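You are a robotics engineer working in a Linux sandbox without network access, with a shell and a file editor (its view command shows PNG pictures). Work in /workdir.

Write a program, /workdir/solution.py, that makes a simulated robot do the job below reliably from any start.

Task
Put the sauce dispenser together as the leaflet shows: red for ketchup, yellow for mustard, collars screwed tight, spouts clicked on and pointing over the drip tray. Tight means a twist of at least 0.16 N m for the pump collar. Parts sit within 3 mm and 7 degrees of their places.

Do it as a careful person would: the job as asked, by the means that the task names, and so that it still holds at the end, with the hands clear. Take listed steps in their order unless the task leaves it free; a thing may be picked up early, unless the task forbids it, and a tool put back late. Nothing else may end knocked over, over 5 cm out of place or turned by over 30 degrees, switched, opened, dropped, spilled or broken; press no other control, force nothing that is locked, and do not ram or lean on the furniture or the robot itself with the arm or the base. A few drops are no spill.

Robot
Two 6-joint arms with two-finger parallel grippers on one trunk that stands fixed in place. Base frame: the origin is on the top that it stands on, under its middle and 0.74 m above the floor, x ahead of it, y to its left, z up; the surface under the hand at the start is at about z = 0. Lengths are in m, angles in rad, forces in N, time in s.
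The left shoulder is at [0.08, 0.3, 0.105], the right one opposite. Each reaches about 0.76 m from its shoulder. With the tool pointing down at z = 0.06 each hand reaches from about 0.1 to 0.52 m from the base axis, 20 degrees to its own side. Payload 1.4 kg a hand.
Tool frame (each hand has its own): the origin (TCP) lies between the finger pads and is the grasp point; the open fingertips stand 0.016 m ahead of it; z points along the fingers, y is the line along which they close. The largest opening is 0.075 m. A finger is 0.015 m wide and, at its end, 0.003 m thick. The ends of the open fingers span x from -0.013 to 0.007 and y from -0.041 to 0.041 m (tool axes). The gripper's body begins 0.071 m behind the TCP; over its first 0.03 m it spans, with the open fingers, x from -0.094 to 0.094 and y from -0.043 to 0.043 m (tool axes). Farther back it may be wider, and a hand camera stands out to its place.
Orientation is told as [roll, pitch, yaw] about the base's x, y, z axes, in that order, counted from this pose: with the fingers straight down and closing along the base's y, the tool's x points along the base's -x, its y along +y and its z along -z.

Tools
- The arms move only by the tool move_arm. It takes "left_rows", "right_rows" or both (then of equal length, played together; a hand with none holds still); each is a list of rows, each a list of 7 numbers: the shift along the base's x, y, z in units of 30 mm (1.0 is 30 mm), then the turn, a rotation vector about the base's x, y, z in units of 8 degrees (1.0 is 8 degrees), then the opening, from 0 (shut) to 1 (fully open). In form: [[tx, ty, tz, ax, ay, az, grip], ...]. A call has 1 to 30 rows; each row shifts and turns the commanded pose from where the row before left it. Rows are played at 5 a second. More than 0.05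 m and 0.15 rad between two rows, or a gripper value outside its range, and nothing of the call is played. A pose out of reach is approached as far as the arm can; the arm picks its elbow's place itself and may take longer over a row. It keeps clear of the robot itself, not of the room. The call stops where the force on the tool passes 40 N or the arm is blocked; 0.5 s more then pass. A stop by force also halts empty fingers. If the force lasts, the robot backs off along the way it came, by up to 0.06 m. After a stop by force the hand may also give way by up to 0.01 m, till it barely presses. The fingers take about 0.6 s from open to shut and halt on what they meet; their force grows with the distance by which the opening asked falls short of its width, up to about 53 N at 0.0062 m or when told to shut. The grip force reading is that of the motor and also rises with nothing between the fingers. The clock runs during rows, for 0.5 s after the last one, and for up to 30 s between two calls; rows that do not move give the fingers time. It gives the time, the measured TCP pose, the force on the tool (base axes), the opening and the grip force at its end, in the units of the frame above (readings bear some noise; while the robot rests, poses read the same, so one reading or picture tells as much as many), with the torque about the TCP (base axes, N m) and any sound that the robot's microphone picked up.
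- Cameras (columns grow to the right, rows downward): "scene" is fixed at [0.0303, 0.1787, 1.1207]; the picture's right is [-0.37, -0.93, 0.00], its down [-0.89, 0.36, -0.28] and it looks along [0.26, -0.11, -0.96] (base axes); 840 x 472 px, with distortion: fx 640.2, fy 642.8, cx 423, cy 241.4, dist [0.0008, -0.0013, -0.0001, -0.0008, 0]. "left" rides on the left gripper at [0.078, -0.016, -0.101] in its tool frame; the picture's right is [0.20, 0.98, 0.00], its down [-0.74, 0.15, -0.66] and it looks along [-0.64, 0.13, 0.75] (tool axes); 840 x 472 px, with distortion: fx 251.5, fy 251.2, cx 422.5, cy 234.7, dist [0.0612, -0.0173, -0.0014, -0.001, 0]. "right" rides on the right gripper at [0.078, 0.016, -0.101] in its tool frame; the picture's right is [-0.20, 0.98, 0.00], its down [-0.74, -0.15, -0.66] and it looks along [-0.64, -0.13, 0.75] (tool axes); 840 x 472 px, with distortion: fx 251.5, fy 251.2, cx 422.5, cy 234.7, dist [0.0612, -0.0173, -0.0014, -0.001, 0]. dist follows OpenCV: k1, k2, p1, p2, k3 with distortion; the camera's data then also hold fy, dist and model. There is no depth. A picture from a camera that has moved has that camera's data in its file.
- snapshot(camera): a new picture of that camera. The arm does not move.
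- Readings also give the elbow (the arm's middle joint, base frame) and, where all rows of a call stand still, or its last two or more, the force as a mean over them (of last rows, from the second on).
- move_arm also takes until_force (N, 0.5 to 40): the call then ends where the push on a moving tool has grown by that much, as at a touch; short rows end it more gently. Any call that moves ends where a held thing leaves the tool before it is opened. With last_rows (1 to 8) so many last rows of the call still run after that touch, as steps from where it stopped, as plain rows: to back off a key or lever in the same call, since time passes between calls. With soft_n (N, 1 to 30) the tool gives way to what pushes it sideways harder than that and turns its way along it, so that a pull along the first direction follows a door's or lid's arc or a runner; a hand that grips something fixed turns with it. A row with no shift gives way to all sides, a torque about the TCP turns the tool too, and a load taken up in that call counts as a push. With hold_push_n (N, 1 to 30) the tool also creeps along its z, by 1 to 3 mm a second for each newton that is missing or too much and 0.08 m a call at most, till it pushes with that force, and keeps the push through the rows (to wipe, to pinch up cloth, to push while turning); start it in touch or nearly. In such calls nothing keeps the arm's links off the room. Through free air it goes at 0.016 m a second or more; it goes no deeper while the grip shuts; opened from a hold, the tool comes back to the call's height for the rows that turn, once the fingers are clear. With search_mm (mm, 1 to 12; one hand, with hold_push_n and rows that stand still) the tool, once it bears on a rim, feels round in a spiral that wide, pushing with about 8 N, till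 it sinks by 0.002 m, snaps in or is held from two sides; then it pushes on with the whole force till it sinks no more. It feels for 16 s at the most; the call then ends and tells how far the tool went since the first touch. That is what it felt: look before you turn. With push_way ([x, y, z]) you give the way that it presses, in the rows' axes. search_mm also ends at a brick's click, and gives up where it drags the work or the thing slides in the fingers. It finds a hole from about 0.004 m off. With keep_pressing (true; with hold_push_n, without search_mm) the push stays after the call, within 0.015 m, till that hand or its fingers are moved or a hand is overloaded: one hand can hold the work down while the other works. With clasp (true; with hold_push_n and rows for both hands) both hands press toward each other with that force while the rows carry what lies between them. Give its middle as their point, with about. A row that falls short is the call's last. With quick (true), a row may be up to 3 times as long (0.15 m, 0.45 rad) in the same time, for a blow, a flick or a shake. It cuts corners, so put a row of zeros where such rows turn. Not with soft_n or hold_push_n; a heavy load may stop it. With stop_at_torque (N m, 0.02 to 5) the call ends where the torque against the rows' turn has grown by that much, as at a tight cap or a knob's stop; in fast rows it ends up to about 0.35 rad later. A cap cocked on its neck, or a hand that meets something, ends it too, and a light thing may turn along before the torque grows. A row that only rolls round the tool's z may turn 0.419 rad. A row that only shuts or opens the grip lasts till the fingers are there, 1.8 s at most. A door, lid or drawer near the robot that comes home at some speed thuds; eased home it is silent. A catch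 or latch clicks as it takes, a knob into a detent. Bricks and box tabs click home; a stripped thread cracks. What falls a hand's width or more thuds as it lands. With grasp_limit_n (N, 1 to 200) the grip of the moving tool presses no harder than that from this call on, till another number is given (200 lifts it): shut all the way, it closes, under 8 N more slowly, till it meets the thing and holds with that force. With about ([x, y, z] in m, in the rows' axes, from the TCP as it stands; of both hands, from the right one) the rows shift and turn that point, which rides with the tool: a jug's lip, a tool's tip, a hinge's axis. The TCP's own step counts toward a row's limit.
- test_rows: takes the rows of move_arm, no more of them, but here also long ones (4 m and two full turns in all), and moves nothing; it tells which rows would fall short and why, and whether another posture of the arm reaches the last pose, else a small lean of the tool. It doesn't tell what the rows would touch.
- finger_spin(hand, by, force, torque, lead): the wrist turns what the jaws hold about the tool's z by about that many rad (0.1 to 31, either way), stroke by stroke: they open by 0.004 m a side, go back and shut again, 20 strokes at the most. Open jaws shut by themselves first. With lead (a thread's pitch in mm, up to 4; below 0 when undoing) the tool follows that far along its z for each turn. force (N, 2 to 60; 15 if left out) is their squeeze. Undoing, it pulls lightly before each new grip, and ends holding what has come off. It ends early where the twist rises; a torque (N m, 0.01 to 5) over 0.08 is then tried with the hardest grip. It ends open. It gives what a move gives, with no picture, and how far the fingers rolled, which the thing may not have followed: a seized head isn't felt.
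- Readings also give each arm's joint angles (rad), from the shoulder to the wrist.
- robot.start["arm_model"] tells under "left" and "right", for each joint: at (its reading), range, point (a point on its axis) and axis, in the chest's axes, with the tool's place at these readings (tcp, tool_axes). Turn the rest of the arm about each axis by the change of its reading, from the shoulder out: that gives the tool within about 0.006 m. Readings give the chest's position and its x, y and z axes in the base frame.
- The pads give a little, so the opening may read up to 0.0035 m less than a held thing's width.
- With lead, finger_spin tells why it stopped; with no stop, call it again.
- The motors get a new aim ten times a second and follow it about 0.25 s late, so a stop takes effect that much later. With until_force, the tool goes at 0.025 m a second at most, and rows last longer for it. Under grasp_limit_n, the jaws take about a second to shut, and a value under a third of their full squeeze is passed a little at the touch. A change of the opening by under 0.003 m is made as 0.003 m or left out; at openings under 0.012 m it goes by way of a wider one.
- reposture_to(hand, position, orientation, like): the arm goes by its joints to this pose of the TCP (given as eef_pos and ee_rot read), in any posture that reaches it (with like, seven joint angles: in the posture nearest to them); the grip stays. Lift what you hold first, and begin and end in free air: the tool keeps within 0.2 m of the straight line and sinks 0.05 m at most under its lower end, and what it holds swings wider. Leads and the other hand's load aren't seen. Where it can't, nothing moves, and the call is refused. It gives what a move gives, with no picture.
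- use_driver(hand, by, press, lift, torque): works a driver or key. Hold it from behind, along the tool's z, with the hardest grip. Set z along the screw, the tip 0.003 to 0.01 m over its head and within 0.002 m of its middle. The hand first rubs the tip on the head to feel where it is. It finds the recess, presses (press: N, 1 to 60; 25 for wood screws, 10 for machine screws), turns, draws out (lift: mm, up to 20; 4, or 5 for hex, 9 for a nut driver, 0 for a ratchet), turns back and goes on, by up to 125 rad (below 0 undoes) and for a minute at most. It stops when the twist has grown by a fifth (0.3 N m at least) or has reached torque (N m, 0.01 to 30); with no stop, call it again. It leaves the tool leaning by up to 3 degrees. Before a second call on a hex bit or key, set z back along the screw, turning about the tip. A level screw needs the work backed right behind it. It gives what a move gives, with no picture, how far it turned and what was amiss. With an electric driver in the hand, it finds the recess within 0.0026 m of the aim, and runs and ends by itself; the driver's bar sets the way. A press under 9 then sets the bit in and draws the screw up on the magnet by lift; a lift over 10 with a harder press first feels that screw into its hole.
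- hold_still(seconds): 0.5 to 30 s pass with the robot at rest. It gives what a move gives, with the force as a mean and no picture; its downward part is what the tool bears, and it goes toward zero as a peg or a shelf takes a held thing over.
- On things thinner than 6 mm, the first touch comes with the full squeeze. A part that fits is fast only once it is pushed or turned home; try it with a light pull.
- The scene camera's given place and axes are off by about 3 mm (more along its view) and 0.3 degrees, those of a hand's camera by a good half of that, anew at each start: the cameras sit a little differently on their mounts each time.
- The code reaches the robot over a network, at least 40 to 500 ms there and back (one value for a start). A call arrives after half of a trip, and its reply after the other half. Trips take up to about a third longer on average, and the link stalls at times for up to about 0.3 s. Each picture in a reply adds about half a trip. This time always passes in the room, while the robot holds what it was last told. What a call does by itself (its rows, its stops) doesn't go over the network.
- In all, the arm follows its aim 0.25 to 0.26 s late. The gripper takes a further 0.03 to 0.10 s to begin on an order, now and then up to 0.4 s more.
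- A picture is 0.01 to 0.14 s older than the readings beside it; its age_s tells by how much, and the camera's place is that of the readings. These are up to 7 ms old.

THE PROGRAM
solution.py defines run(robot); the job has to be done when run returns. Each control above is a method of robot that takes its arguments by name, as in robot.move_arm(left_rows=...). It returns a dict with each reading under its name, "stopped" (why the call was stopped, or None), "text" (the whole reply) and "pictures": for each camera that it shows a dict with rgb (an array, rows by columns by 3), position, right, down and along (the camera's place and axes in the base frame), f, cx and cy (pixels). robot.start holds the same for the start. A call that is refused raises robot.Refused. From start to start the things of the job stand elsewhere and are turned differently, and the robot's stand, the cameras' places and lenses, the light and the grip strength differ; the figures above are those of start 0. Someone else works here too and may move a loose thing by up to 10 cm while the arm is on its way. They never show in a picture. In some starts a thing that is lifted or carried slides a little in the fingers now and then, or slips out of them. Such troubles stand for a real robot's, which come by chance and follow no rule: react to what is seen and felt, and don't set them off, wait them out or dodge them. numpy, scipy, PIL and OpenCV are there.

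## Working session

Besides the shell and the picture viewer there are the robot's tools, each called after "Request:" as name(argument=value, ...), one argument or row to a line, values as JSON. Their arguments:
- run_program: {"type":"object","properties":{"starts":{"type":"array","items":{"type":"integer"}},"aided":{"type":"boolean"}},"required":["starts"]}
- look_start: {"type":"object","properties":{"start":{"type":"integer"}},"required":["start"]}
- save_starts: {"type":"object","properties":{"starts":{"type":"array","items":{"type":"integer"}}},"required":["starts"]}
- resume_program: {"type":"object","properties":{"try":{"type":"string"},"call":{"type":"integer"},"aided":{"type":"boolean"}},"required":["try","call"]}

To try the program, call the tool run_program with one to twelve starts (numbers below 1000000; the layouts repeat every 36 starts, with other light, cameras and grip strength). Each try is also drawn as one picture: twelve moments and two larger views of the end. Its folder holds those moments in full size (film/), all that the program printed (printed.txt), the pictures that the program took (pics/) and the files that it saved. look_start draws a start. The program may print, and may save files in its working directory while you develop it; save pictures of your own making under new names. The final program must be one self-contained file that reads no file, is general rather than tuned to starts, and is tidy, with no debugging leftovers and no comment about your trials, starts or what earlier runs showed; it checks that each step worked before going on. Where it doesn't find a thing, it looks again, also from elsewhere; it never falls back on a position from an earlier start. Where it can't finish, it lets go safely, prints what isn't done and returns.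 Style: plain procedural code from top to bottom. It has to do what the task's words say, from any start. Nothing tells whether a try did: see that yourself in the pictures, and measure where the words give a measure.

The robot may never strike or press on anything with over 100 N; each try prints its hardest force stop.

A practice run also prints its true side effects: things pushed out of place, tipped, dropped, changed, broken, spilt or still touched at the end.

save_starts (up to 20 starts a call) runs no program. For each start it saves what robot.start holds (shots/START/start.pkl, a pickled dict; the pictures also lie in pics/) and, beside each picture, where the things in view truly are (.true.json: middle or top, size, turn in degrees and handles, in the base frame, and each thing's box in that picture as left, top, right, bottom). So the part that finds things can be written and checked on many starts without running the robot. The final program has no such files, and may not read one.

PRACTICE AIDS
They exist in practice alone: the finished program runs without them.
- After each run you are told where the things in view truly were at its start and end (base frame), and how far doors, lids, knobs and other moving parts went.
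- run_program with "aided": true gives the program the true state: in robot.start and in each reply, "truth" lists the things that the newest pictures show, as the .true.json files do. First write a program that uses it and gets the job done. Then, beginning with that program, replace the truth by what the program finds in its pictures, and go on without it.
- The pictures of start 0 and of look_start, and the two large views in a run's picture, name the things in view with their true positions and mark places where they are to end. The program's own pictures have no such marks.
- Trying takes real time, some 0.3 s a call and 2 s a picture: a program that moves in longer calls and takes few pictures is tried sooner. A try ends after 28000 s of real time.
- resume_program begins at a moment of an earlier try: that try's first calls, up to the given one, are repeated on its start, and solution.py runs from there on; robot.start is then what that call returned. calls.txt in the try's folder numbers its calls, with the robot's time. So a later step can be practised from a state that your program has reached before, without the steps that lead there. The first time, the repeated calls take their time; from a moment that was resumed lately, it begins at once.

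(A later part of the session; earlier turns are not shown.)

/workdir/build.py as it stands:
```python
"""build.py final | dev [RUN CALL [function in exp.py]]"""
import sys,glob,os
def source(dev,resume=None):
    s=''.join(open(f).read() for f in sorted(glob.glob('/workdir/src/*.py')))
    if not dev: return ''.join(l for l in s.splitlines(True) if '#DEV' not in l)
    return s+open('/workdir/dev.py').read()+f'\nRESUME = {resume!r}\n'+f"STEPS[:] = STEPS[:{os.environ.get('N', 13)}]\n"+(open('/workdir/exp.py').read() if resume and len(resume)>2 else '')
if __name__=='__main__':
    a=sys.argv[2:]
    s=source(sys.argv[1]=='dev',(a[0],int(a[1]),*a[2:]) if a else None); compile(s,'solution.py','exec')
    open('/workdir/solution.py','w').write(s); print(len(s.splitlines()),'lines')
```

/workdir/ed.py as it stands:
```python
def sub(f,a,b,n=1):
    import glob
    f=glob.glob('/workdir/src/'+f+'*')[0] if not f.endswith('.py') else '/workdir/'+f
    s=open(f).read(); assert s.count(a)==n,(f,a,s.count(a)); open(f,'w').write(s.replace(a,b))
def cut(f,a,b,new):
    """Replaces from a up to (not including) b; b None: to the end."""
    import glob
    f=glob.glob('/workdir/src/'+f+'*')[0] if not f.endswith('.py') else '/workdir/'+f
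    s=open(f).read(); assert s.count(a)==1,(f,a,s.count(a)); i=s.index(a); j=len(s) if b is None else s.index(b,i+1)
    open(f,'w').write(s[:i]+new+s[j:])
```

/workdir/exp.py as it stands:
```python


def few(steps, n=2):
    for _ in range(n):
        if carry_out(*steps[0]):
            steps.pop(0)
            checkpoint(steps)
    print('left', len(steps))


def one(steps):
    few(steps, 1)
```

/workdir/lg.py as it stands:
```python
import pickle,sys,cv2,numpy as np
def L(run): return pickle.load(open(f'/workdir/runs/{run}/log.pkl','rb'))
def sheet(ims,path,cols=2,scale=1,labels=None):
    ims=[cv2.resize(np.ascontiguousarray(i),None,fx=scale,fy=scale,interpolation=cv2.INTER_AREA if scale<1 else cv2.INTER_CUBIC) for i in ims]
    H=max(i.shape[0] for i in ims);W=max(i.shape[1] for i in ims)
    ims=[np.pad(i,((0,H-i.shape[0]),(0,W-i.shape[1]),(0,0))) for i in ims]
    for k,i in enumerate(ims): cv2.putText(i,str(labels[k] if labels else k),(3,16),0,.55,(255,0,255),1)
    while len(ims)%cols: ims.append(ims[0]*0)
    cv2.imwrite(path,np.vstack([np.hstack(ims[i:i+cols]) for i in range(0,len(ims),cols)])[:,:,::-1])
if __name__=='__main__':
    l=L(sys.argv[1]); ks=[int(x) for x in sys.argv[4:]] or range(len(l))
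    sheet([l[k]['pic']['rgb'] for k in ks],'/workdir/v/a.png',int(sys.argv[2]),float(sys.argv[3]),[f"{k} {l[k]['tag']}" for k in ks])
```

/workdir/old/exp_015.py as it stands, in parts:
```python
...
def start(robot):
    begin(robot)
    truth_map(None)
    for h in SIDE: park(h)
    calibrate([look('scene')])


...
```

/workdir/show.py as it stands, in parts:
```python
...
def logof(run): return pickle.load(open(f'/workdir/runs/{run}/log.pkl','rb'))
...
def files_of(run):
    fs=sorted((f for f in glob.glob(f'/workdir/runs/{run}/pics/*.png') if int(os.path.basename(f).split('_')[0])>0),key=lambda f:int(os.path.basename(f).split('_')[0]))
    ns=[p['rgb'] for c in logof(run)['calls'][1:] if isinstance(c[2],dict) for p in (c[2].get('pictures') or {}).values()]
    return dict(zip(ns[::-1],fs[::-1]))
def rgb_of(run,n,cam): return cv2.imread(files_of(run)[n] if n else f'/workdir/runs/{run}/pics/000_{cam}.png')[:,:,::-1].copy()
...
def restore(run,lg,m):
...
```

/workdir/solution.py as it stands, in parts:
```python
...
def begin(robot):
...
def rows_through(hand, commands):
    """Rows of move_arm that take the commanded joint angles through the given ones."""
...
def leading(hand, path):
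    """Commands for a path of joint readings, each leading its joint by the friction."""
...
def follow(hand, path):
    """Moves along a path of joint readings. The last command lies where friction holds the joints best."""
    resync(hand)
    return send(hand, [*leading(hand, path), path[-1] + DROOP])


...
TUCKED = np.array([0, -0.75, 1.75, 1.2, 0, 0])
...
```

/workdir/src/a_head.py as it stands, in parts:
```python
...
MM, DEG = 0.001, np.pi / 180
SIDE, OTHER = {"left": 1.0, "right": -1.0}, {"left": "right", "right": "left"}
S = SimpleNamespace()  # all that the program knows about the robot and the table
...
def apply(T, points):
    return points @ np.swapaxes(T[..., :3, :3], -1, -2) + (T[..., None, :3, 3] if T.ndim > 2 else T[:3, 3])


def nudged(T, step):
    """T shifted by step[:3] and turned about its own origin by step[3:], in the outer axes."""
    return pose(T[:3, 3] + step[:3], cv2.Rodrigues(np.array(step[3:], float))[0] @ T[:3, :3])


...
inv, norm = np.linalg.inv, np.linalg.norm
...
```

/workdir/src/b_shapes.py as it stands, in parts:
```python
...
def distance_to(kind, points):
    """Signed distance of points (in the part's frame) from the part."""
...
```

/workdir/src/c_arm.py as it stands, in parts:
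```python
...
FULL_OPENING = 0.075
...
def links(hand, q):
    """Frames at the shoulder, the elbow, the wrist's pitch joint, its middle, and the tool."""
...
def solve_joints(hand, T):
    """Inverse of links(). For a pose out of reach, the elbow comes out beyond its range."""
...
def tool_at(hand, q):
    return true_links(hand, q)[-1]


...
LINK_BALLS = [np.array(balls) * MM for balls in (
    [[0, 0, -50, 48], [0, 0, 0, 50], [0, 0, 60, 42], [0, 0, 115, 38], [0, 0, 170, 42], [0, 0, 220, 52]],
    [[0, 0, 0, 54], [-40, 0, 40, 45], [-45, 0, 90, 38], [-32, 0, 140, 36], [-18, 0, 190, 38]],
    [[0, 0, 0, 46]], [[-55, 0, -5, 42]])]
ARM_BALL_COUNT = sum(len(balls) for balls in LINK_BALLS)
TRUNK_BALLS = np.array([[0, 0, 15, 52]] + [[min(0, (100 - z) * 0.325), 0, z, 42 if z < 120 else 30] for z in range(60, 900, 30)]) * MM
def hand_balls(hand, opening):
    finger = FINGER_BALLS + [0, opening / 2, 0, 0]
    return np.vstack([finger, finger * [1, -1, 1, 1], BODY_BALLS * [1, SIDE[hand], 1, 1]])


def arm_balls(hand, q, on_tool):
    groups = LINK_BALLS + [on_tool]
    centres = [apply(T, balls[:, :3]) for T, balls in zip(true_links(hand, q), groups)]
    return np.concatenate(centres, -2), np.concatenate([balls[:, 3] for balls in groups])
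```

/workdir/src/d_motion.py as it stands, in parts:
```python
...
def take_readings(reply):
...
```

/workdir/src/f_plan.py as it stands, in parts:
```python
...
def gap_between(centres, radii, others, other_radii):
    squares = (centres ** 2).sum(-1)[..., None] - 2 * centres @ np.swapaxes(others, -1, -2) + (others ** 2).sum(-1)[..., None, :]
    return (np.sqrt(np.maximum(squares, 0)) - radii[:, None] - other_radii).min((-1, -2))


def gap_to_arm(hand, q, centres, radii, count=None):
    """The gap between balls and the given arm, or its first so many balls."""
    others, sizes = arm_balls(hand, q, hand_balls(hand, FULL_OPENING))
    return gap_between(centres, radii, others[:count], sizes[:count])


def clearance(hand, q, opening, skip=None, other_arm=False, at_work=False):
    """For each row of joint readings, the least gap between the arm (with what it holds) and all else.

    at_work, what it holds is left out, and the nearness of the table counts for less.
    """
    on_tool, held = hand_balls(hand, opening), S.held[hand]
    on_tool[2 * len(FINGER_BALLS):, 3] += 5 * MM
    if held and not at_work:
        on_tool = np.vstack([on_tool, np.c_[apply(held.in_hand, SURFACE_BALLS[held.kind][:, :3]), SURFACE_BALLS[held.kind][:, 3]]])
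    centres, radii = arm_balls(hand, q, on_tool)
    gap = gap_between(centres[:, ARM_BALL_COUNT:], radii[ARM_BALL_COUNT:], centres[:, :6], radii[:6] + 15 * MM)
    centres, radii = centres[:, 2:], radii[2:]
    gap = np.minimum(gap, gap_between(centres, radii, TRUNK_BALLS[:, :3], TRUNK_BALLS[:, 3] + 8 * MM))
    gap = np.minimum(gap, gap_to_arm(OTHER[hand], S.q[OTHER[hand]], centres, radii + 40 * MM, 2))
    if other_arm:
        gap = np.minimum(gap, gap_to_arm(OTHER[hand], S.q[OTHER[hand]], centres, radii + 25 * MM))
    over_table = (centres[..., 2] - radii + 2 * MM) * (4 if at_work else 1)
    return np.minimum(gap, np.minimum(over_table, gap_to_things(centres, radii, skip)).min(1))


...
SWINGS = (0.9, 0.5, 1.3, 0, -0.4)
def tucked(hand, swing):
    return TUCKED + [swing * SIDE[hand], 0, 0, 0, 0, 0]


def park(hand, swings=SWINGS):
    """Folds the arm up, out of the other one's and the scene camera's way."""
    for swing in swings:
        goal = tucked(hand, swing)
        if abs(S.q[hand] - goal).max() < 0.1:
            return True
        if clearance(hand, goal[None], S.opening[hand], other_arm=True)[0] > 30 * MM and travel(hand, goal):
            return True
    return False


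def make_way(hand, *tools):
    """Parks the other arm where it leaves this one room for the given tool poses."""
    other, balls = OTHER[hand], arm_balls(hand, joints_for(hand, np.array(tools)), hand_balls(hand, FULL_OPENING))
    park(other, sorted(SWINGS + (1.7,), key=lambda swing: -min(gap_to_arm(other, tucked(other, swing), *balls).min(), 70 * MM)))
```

```bash
cd /workdir; cat > t4.py <<'EOF'
from show import *
run,hand='036_start44','right'
lg=logof(run); m=[m for m in lg['views'] if m['n']<=943][-1]; v=restore(run,lg,m)
k=0
for c in lg['calls'][1:]:
    if not isinstance(c[2],dict): continue
    k+=1
    if k in (941,946):
        T=links(hand,S.q[hand])[-1]; print(k,'other',S.q[OTHER[hand]].round(2))
        for row in c[1][hand+'_rows']:
            T=nudged(T,np.r_[np.array(row[:3])*0.03,np.array(row[3:6])*8*DEG]); q=solve_joints(hand,T)
            ce,r=arm_balls(hand,q,hand_balls(hand,S.opening[hand])); ce,r=ce[:ARM_BALL_COUNT],r[:ARM_BALL_COUNT]
            g=[(distance_to(t.kind,apply(inv(t.T),ce))-r,t) for t in S.things]; gg,t=min(g,key=lambda x:x[0].min())
            print(t.kind,t.colour,gg.argmin(),round(gg.min()/MM,1),'other',round(gap_to_arm(OTHER[hand],S.q[OTHER[hand]],ce,r)/MM),'trunk',round(gap_between(ce,r,TRUNK_BALLS[:,:3],TRUNK_BALLS[:,3])/MM),q.round(2), ce[8].round(2))
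    if 'left_ee_rot' in c[2]: S.held=dict.fromkeys(SIDE); take_readings(c[2])
    if k==941: print(c[2]['text'][:900])
    if k>941: break
EOF
python3 t4.py | cut -c1-200
```

```text
941 other [ 1.31 -0.77  1.76  1.19 -0.01 -0.01]
dispenser None 1 265.0 other 246 trunk 123 [-0.76 -0.65  1.68  1.15 -0.05 -0.04] [-0.03 -0.23  0.41]
dispenser None 1 263.6 other 262 trunk 139 [-0.68 -0.59  1.64  1.14 -0.07 -0.05] [-0.03 -0.24  0.42]
dispenser None 1 262.1 other 277 trunk 154 [-0.6  -0.54  1.61  1.13 -0.08 -0.06] [-0.02 -0.26  0.43]
dispenser None 1 260.6 other 290 trunk 168 [-0.52 -0.48  1.57  1.11 -0.09 -0.07] [-0.01 -0.27  0.43]
dispenser None 1 259.0 other 303 trunk 182 [-0.45 -0.43  1.53  1.1  -0.11 -0.08] [ 0.   -0.28  0.44]
dispenser None 1 257.5 other 314 trunk 195 [-0.37 -0.38  1.5   1.09 -0.12 -0.09] [ 0.01 -0.29  0.44]
dispenser None 1 256.0 other 323 trunk 207 [-0.29 -0.32  1.46  1.07 -0.13 -0.1 ] [ 0.03 -0.3   0.45]
dispenser None 1 254.4 other 331 trunk 218 [-0.21 -0.27  1.43  1.06 -0.15 -0.11] [ 0.04 -0.3   0.45]
dispenser None 0 252.6 other 336 trunk 217 [-0.13 -0.21  1.39  1.04 -0.16 -0.12] [ 0.06 -0.3   0.45]
dispenser None 0 251.0 other 339 trunk 214 [-0.06 -0.16  1.36  1.03 -0.17 -0.12] [ 0.07 -0.3   0.46]
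dispenser None 0 249.8 other 341 trunk 212 [ 0.02 -0.1   1.32  1.02 -0.19 -0.13] [ 0.09 -0.3   0.46]
dispenser None 1 248.5 other 341 trunk 209 [ 0.1  -0.05  1.29  1.   -0.2  -0.14] [ 0.11 -0.3   0.46]
dispenser None 1 247.1 other 340 trunk 208 [ 0.18  0.01  1.25  0.99 -0.21 -0.15] [ 0.12 -0.29  0.46]
dispenser None 1 245.8 other 337 trunk 206 [ 0.25  0.06  1.21  0.98 -0.23 -0.16] [ 0.14 -0.28  0.45]
dispenser None 1 244.5 other 332 trunk 205 [ 0.33  0.12  1.18  0.96 -0.24 -0.17] [ 0.15 -0.27  0.45]
dispenser None 1 243.4 other 326 trunk 205 [ 0.41  0.17  1.14  0.95 -0.25 -0.18] [ 0.16 -0.25  0.45]
dispenser None 1 242.3 other 319 trunk 205 [ 0.49  0.23  1.11  0.93 -0.27 -0.19] [ 0.17 -0.24  0.44]
dispenser None 1 241.3 other 309 trunk 205 [ 0.56  0.28  1.07  0.92 -0.28 -0.2 ] [ 0.18 -0.22  0.44]
spout red 12 231.1 other 297 trunk 204 [ 0.64  0.34  1.04  0.91 -0.29 -0.21] [ 0.18 -0.2   0.43]
spout red 12 215.4 other 283 trunk 203 [ 0.72  0.39  1.    0.89 -0.31 -0.22] [ 0.19 -0.18  0.43]
spout red 12 202.8 other 267 trunk 202 [ 0.8   0.45  0.96  0.88 -0.32 -0.23] [ 0.19 -0.16  0.42]
spout red 12 192.2 other 242 trunk 192 [ 0.87  0.5   0.93  0.87 -0.33 -0.24] [ 0.19 -0.14  0.41]
spout red 11 183.2 other 214 trunk 179 [ 0.95  0.56  0.89  0.85 -0.35 -0.25] [ 0.18 -0.11  0.4 ]
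spout red 11 177.7 other 184 trunk 164 [ 1.03  0.61  0.86  0.84 -0.36 -0.26] [ 0.17 -0.09  0.39]
plunger yellow 6 173.1 other 153 trunk 149 [ 1.11  0.67  0.82  0.82 -0.37 -0.27] [ 0.16 -0.07  0.38]
plunger yellow 6 160.5 other 121 trunk 130 [ 1.19  0.72  0.79  0.81 -0.39 -0.28] [ 0.15 -0.05  0.37]
plunger yellow 6 151.9 other 94 trunk 113 [ 1.25  0.77  0.76  0.8  -0.4  -0.28] [ 0.13 -0.04  0.36]
plunger yellow 6 145.6 other 67 trunk 95 [ 1.32  0.81  0.73  0.79 -0.41 -0.29] [ 0.12 -0.02  0.35]
plunger yellow 6 143.9 other 63 trunk 94 [ 1.32  0.82  0.77  0.76 -0.41 -0.29] [ 0.12 -0.02  0.35]
plunger yellow 10 130.2 other 58 trunk 90 [ 1.32  0.86  0.85  0.66 -0.41 -0.3 ] [ 0.12 -0.    0.33]
time: 1731.5
left_eef_pos: [0.108, 0.4737, 0.3056]
left_ee_rot: [0.009, -0.96, 1.284]
left_force: [0.8, -1.5, -2.0]
left_torque: [0.05, 0.01, 0.0]
left_opening: 0.0637
left_grasp_force: 0.2
left_joint angles: [-1.307, -0.766, 0.0, 1.758, 1.192, 1.56, -0.014]
left_elbow: [0.0179, 0.1419, 0.2948]
right_eef_pos: [0.2629, 0.2651, 0.1184]
right_ee_rot: [-0.112, -0.843, 0.918]
right_force: [-0.3, 0.4, 0.4]
right_torque: [-0.06, -0.07, 0.06]
right_opening: 0.0637
right_grasp_force: 0.1
right_joint angles: [1.316, 0.841, 0.0, 0.836, 0.693, 1.97, 0.283]
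right_elbow: [0.1151, -0.09, 0.2808]
right joints allow a turn about the tool's z of: [1.745, -2.269]
the right forearm leant on something, up to 8 N
chest position: [0.0001, 0.0002, 0.1051]
chest axes: [[1.0, 0.0, 0.0], [0.0, 1.0, 0.0], [0.0, 0.0, 1.0]]
```

```bash
cd /workdir; python3 - <<'EOF'
from show import *
run='036_start44'
fs=files_of(run); print([n for n in fs if 930<n<955])
ims=[cv2.resize(rgb_of(run,n,'scene'),None,fx=1.5,fy=1.5) for n in (944,)]
sheet(ims,'v/a.png',1,1,['944'])
EOF
ls runs/036_start44/film
```

```text
[951, 944, 943, 937, 933]
00_0s.png
01_70s.png
02_200s.png
03_308s.png
04_506s.png
05_725s.png
06_878s.png
07_1188s.png
08_1569s.png
09_1695s.png
10_1800s.png
11_1878s.png
```

View /workdir/v/a.png

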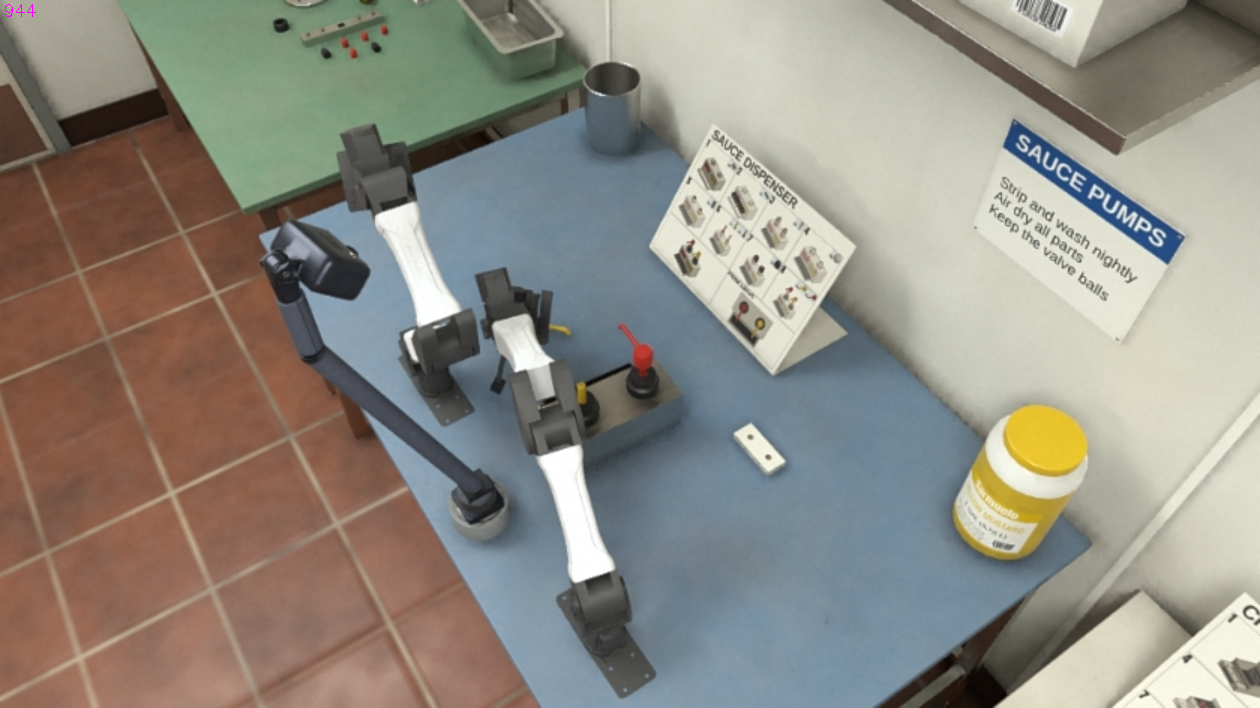

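```bash
cd /workdir; python3 build.py dev; cat >> solution.py <<'EOF'

def run(robot):
    begin(robot)
    for hand in SIDE:
        follow(hand, [np.r_[S.q[hand][0], TUCKED[1:]]])
    follow("left", [np.array([1.31, -0.77, 1.76, 1.19, 0, 0])])
    a, b, c = np.array([-0.89, -0.76, 1.75, 1.2, 0, 0]), np.array([1.32, 0.81, 0.73, 0.79, -0.41, -0.29]), np.array([1.31, 0.84, 0.83, 0.7, -0.4, -0.28])
    follow("right", [a])
    for q in [*np.linspace(a, b, 16), c]:
        follow("right", [q])
        print(S.q["right"].round(2), [l for l in S.reply["text"].split("\n") if "leant" in l])
    for name, path in (("back", [b, a]), ("fast", [b, c]), ("back", [b, a])):
        rows = rows_through("right", leading("right", path))
        for k in range(0, len(rows), 30):
            take_readings(robot.move_arm(right_rows=rows[k:k + 30]))
            print(name, S.q["right"].round(2), [l for l in S.reply["text"].split("\n") if "leant" in l])
EOF
```

```text
2661 lines
```

Request:
run_program(
  starts=[44],
  aided=true,
)

```text
start 44: the program ran to its end; ended at 67 s after 29 calls; force stops 0; side effects: none; picture: runs/038_start44/film.png
truly, at the start (base frame, m): sauce dispenser middle [0.288, 0.055, 0.052], turned 176.0 degrees; drip tray middle [0.59, 0.48, 0.011], turned -167.0 degrees; pump barrel middle [0.524, 0.17, 0.049], turned 18.0 degrees; valve ball middle [0.319, -0.265, 0.01], turned 60.0 degrees; pump spring middle [0.331, 0.403, 0.02], turned -91.0 degrees; pump plunger middle [0.561, -0.066, 0.04], turned -101.0 degrees; pump barrel middle [0.388, -0.242, 0.049], turned -22.0 degrees; valve ball middle [0.483, -0.279, 0.01], turned -173.0 degrees; pump spring middle [0.201, -0.08, 0.02], turned -140.0 degrees; pump plunger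 middle [0.469, 0.228, 0.04], turned 178.0 degrees; pump collar middle [0.246, 0.393, 0.02], turned -24.0 degrees; pump spout middle [0.166, 0.222, 0.015], turned 6.0 degrees; pump collar middle [0.384, -0.136, 0.02], turned -5.0 degrees; pump spout middle [0.489, 0.019, 0.015], turned 53.0 degrees; ball rest middle [0.48, -0.16, 0.007], turned -90.0 degrees; leaflet middle [0.703, 0.171, 0.133], turned -90.0 degrees
truly, at the end (base frame, m): sauce dispenser middle [0.288, 0.055, 0.052], turned 176.0 degrees; drip tray middle [0.59, 0.48, 0.011], turned -167.0 degrees; pump barrel middle [0.524, 0.17, 0.049], turned 18.0 degrees; pump spring middle [0.331, 0.403, 0.02], turned -91.0 degrees; pump plunger middle [0.561, -0.066, 0.04], turned -101.0 degrees; pump barrel middle [0.388, -0.242, 0.049], turned -22.0 degrees; valve ball middle [0.483, -0.279, 0.01], turned -173.0 degrees; pump plunger middle [0.469, 0.228, 0.04], turned 178.0 degrees; pump collar middle [0.246, 0.393, 0.02], turned -24.0 degrees; pump spout middle [0.166, 0.222, 0.015], turned 6.0 degrees; pump collar middle [0.384, -0.136, 0.02], turned -5.0 degrees; pump spout middle [0.489, 0.019, 0.015], turned 53.0 degrees
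[-0.88 -0.76  1.75  1.2  -0.   -0.01] []
[-0.74 -0.65  1.68  1.18 -0.02 -0.02] []
[-0.6  -0.55  1.62  1.15 -0.04 -0.04] []
[-0.44 -0.44  1.56  1.12 -0.08 -0.06] []
[-0.3  -0.33  1.49  1.09 -0.1  -0.07] []
[-0.15 -0.22  1.41  1.07 -0.13 -0.09] []
[-0.   -0.12  1.35  1.04 -0.16 -0.11] []
[ 0.14 -0.02  1.28  1.02 -0.19 -0.13] []
[ 0.29  0.08  1.22  0.98 -0.21 -0.15] []
[ 0.44  0.18  1.16  0.96 -0.24 -0.17] []
[ 0.59  0.28  1.09  0.93 -0.27 -0.19] []
[ 0.74  0.38  1.03  0.9  -0.29 -0.21] []
[ 0.88  0.48  0.97  0.86 -0.32 -0.23] []
[ 1.04  0.6   0.89  0.85 -0.35 -0.25] []
[ 1.19  0.72  0.79  0.83 -0.38 -0.26] []
[ 1.29  0.82  0.69  0.81 -0.41 -0.29] ['the right forearm leant on something, up to 7 N']
[ 1.31  0.84  0.82  0.72 -0.4  -0.28] ['the right forearm leant on something, up to 7 N']
back [-0.81 -0.73  1.73  1.18 -0.03 -0.02] ['the right forearm leant on something, up to 10 N']
back [-0.89 -0.78  1.76  1.2  -0.   -0.01] []
fast [ 1.29  0.79  0.71  0.8  -0.4  -0.29] ['the right forearm leant on something, up to 8 N']
fast [ 1.3   0.83  0.85  0.7  -0.4  -0.28] ['the right forearm leant on something, up to 8 N']
back [-0.78 -0.72  1.71  1.19 -0.05 -0.04] ['the right forearm leant on something, up to 12 N']
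back [-0.88 -0.78  1.75  1.2  -0.02 -0.01] []
```

```bash
cd /workdir; python3 build.py dev; cat >> solution.py <<'EOF'

def run(robot):
    begin(robot)
    print(robot.start["pictures"]["scene"]["position"])
    for hand in SIDE:
        follow(hand, [np.r_[S.q[hand][0], TUCKED[1:]]])
    a, b = np.array([0.9, 0.5, 0.97, 0.86, -0.32, -0.23]), np.array([1.32, 0.81, 0.73, 0.79, -0.41, -0.29])
    def tell(name):
        fr = links("right", S.q["right"])
        print(name, S.q["right"].round(2), fr[1][:3, 3].round(2), fr[2][:3, 3].round(2), [l[-30:] for l in S.reply["text"].split("\n") if "leant" in l])
    for left in ([1.31, -0.77, 1.76, 1.19, 0, 0], [1.31, 0.3, 1.2, 1.19, 0, 0]):
        follow("left", [np.array(left)])
        follow("right", [a])
        follow("right", [b]); tell("b")
        robot.snapshot(camera="scene")
        for d in ([0, 0.1, 0], [0, -0.1, 0], [0, 0, 0.2], [0, -0.2, 0.3], [-0.1, 0, 0], [0, 0, -0.15]):
            follow("right", [a]); follow("right", [a]); 
            follow("right", [b + np.r_[d, 0, 0, 0]]); tell(str(d))
        follow("right", [a])
EOF
```

```text
2661 lines
```

Request:
run_program(
  starts=[44],
  aided=true,
)

```text
start 44: the program ran to its end; ended at 107 s after 50 calls; force stops 0; side effects: none; picture: runs/039_start44/film.png
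truly, at the start (base frame, m): sauce dispenser middle [0.288, 0.055, 0.052], turned 176.0 degrees; drip tray middle [0.59, 0.48, 0.011], turned -167.0 degrees; pump barrel middle [0.524, 0.17, 0.049], turned 18.0 degrees; valve ball middle [0.319, -0.265, 0.01], turned 60.0 degrees; pump spring middle [0.331, 0.403, 0.02], turned -91.0 degrees; pump plunger middle [0.561, -0.066, 0.04], turned -101.0 degrees; pump barrel middle [0.388, -0.242, 0.049], turned -22.0 degrees; valve ball middle [0.483, -0.279, 0.01], turned -173.0 degrees; pump spring middle [0.201, -0.08, 0.02], turned -140.0 degrees; pump plunger middle [0.469, 0.228, 0.04], turned 178.0 degrees; pump collar middle [0.246, 0.393, 0.02], turned -24.0 degrees; pump spout middle [0.166, 0.222, 0.015], turned 6.0 degrees; pump collar middle [0.384, -0.136, 0.02], turned -5.0 degrees; pump spout middle [0.489, 0.019, 0.015], turned 53.0 degrees; ball rest middle [0.48, -0.16, 0.007], turned -90.0 degrees; leaflet middle [0.703, 0.171, 0.133], turned -90.0 degrees
truly, at the end (base frame, m): sauce dispenser middle [0.288, 0.055, 0.052], turned 176.0 degrees; drip tray middle [0.59, 0.48, 0.011], turned -167.0 degrees; pump barrel middle [0.524, 0.17, 0.049], turned 18.0 degrees; valve ball middle [0.319, -0.265, 0.01], turned 60.0 degrees; pump spring middle [0.331, 0.403, 0.02], turned -91.0 degrees; pump plunger middle [0.561, -0.066, 0.04], turned -101.0 degrees; pump barrel middle [0.388, -0.242, 0.049], turned -22.0 degrees; valve ball middle [0.483, -0.279, 0.01], turned -173.0 degrees; pump plunger middle [0.469, 0.228, 0.04], turned 178.0 degrees; pump collar middle [0.246, 0.393, 0.02], turned -24.0 degrees; pump spout middle [0.166, 0.222, 0.015], turned 6.0 degrees; pump collar middle [0.384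, -0.136, 0.02], turned -5.0 degrees; pump spout middle [0.489, 0.019, 0.015], turned 53.0 degrees; leaflet middle [0.703, 0.171, 0.133], turned -90.0 degrees; ball rest middle [0.48, -0.16, 0.007], turned -90.0 degrees
[-0.253 -0.839  1.454]
b [ 1.29  0.79  0.72  0.8  -0.4  -0.28] [ 0.12 -0.1   0.29] [0.18 0.13 0.37] [' leant on something, up to 7 N']
[0, 0.1, 0] [ 1.32  0.89  0.76  0.78 -0.4  -0.28] [ 0.12 -0.08  0.27] [0.18 0.16 0.31] []
[0, -0.1, 0] [ 1.31  0.7   0.72  0.8  -0.4  -0.28] [ 0.11 -0.12  0.31] [0.17 0.11 0.4 ] [' leant on something, up to 5 N']
[0, 0, 0.2] [ 1.32  0.81  0.94  0.79 -0.4  -0.29] [ 0.11 -0.1   0.29] [0.17 0.15 0.3 ] []
[0, -0.2, 0.3] [ 1.28  0.6   1.02  0.8  -0.4  -0.29] [ 0.11 -0.14  0.32] [0.18 0.1  0.37] ['leant on something, up to 12 N']
[-0.1, 0, 0] [ 1.22  0.82  0.72  0.8  -0.4  -0.28] [ 0.13 -0.1   0.29] [0.21 0.13 0.36] []
[0, 0, -0.15] [ 1.31  0.8   0.58  0.79 -0.39 -0.28] [ 0.12 -0.1   0.29] [0.18 0.12 0.39] [' leant on something, up to 6 N']
b [ 1.33  0.82  0.7   0.81 -0.4  -0.29] [ 0.11 -0.09  0.28] [0.17 0.14 0.36] []
[0, 0.1, 0] [ 1.33  0.92  0.71  0.8  -0.4  -0.29] [ 0.12 -0.08  0.27] [0.18 0.16 0.31] []
[0, -0.1, 0] [ 1.33  0.7   0.74  0.79 -0.4  -0.29] [ 0.1  -0.12  0.31] [0.16 0.11 0.4 ] []
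[0, 0, 0.2] [ 1.33  0.81  0.92  0.8  -0.4  -0.29] [ 0.11 -0.09  0.29] [0.17 0.15 0.31] []
[0, -0.2, 0.3] [ 1.33  0.6   1.04  0.79 -0.4  -0.29] [ 0.1  -0.14  0.32] [0.16 0.11 0.37] []
[-0.1, 0, 0] [ 1.23  0.79  0.75  0.79 -0.4  -0.29] [ 0.13 -0.1   0.29] [0.21 0.12 0.36] []
[0, 0, -0.15] [ 1.33  0.81  0.56  0.8  -0.4  -0.29] [ 0.11 -0.1   0.29] [0.16 0.13 0.4 ] []
```

```bash
cd /workdir; ls runs/039_start44/pics runs/039_start44/film; python3 - <<'EOF'
import cv2,glob
f=sorted(glob.glob('runs/039_start44/pics/*scene.png'))
im=cv2.imread(f[1])[40:330,160:480]; cv2.imwrite('v/a.png',cv2.resize(im,None,fx=4,fy=4,interpolation=cv2.INTER_CUBIC))
EOF
```

```text
runs/039_start44/film:
00_0s.png
01_15s.png
02_17s.png
03_31s.png
04_43s.png
05_50s.png
06_61s.png
07_65s.png
08_79s.png
09_91s.png
10_97s.png
11_107s.png

runs/039_start44/pics:
000_left.json
000_left.png
000_right.json
000_right.png
000_scene.json
000_scene.png
010_scene.json
010_scene.png
040_scene.json
040_scene.png
```

View /workdir/v/a.png

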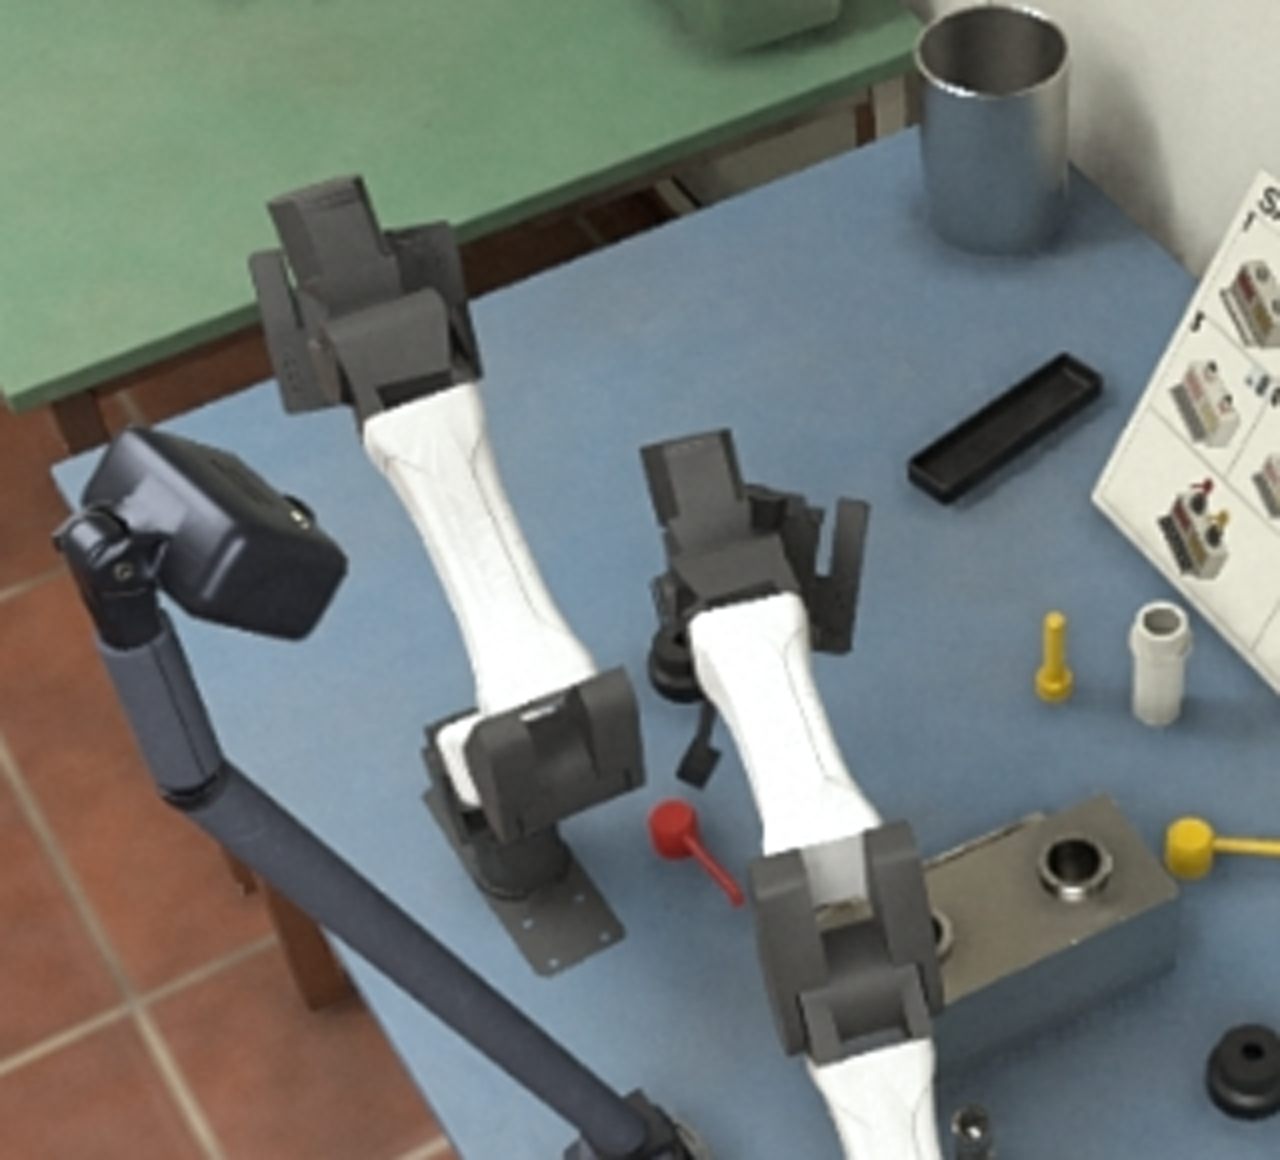

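```bash
cd /workdir; cat > t4.py <<'EOF'
from show import *
import glob,os
for d in sorted(glob.glob('runs/03[67]_*')):
    run=os.path.basename(d); lg=logof(run); v=restore(run,lg,lg['views'][-1]); S.held=dict.fromkeys(SIDE); S.slack={h:np.eye(4) for h in SIDE}
    out=[]; k=0; last=None
    for c in lg['calls'][1:]:
        if not isinstance(c[2],dict): continue
        k+=1
        if c[0]=='move_arm':
            take_readings(c[2])
            a,r=arm_balls('left',S.q['left'],hand_balls('left',S.opening['left'])); b,s=arm_balls('right',S.q['right'],hand_balls('right',S.opening['right']))
            g=norm(a[:,None]-b,axis=2)-r[:,None]-s; n=ARM_BALL_COUNT
            tr=min(gap_between(x[2:n],y[2:n],TRUNK_BALLS[:,:3],TRUNK_BALLS[:,3]) for x,y in ((a,r),(b,s)))
            out.append((g[:n,:n].min(),min(g[:n,n:].min(),g[n:,:n].min()),g[n:,n:].min(),tr,k,*np.unravel_index(g[:n,:n].argmin(),(n,n))))
    o=np.array(out); i=o[:,0].argmin()
    print(run,(o[:,:4].min(0)/MM).round(),o[i,4:],(o[:,0]<.08).sum())
EOF
python3 t4.py
```

```text
036_start36 [138.  78. 125.  81.] [1124.   12.    5.] 0
036_start37 [ 47.  60. 138.  80.] [112.  12.   2.] 25
036_start38 [ 55.  37. 162.  82.] [61.  7. 12.] 1
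036_start39 [134. 108. 156.  75.] [677.  12.   5.] 0
036_start41 [106.  89. 133.  81.] [467.   5.  12.] 0
036_start42 [114.  26.  57.  85.] [427.  12.  12.] 0
036_start44 [ 58.  76. 130.  72.] [942.   5.  11.] 2
036_start48 [100.  43.  94.  22.] [58. 10. 12.] 0
036_start76 [203. 141. 225.  80.] [61.  8. 12.] 0
037_start45 [158. 107. 199.  74.] [61.  8. 12.] 0
037_start46 [197. 184. 256.  81.] [64.  7. 12.] 0
037_start52 [181. 115. 194.  81.] [61.  9. 12.] 0
037_start54 [125.  64. 130.  77.] [61. 10. 12.] 0
037_start55 [131.  75. 145.  77.] [61.  9. 12.] 0
037_start57 [133. 107. 180.  80.] [415.  12.   4.] 0
037_start75 [123. 103. 153.  69.] [968.   4.  12.] 0
037_start83 [129. 127. 236.  77.] [64.  7. 12.] 0
037_start84 [46. 47. 97. 29.] [1016.   12.    2.] 8
```

```bash
cd /workdir; cat > e.py <<'EOF'
from ed import *
sub('f','''def clearance(hand, q''','''def gap_to_other_arm(hand, q, centres, radii):
    """The gap between an arm's balls and the other arm at q, less a margin; the forearm needs a wide one."""
    margins = np.full(len(radii), 25 * MM)
    margins[len(LINK_BALLS[0]):ARM_BALL_COUNT - 1] = 70 * MM
    return gap_to_arm(OTHER[hand], q, centres, radii + margins)


def clearance(hand, q''')
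sub('f','''    centres, radii = centres[:, 2:], radii[2:]
''','''    if other_arm:
        gap = np.minimum(gap, gap_to_other_arm(hand, S.q[OTHER[hand]], centres, radii))
    centres, radii = centres[:, 2:], radii[2:]
''')
sub('f','''    if other_arm:
        gap = np.minimum(gap, gap_to_arm(OTHER[hand], S.q[OTHER[hand]], centres, radii + 25 * MM))
''','')
sub('f','''    return TUCKED + [swing * SIDE[hand], 0, 0, 0, 0, 0]
''','''    """Swung far out, the upper arm leans less far back, or the elbow would stick out toward the other arm."""
    lean = 0.5 * (swing > 1.2)
    return TUCKED + [swing * SIDE[hand], lean, -lean, 0, 0, 0]
''')
sub('f','-min(gap_to_arm(other, tucked(other, swing), *balls).min(), 70 * MM)','-min(gap_to_other_arm(hand, tucked(other, swing), *balls).min(), 45 * MM)')
EOF
python3 e.py; cat > t4.py <<'EOF'
from show import *
run='036_start44'; lg=logof(run); v=restore(run,lg,lg['views'][-1]); S.held=dict.fromkeys(SIDE)
balls=arm_balls('right',np.array([[1.31,0.84,0.83,0.7,-0.4,-0.28],[1.32,0.81,0.73,0.79,-0.41,-0.29]]),hand_balls('right',FULL_OPENING))
for s in SWINGS+(1.7,):
    q=tucked('left',s); print(s,(gap_to_other_arm('right',q,*balls)/MM).round(),tool_at('left',q)[:3,3], links('left',q)[3][:3,3],clearance('left',q[None],0.075))
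EOF
python3 t4.py; python3 build.py dev
```

```text
0.9 [48. 52.] [0.163 0.447 0.313] [0.106 0.358 0.438] [0.06]
0.5 [17. 17.] [0.211 0.39  0.313] [0.125 0.335 0.438] [0.06]
1.3 [7. 2.] [0.128 0.592 0.376] [0.11  0.481 0.5  ] [0.06]
0 [-42. -56.] [0.232 0.299 0.312] [0.134 0.3   0.438] [0.06]
-0.4 [-77. -75.] [0.217 0.227 0.312] [0.128 0.271 0.438] [0.06]
1.7 [ -8. -12.] [0.008 0.602 0.376] [0.036 0.487 0.5  ] [0.06]
2670 lines
```

```bash
cd /workdir; cat > e.py <<'EOF'
from ed import *
cut('f','''    """Swung far out''','''

def park''','''    return TUCKED + [swing * SIDE[hand], 0, 0, 0, 0, 0]
''')
EOF
python3 e.py; python3 t4.py; python3 build.py dev; cp -r src old/src_040
```

```text
0.9 [48. 52.] [0.163 0.447 0.313] [0.106 0.358 0.438] [0.06]
0.5 [17. 17.] [0.211 0.39  0.313] [0.125 0.335 0.438] [0.06]
1.3 [-3. -2.] [0.097 0.482 0.313] [0.08  0.371 0.438] [0.06]
0 [-42. -56.] [0.232 0.299 0.312] [0.134 0.3   0.438] [0.06]
-0.4 [-77. -75.] [0.217 0.227 0.312] [0.128 0.271 0.438] [0.06]
1.7 [-66. -67.] [0.023 0.488 0.312] [0.051 0.373 0.438] [0.06]
2668 lines
```

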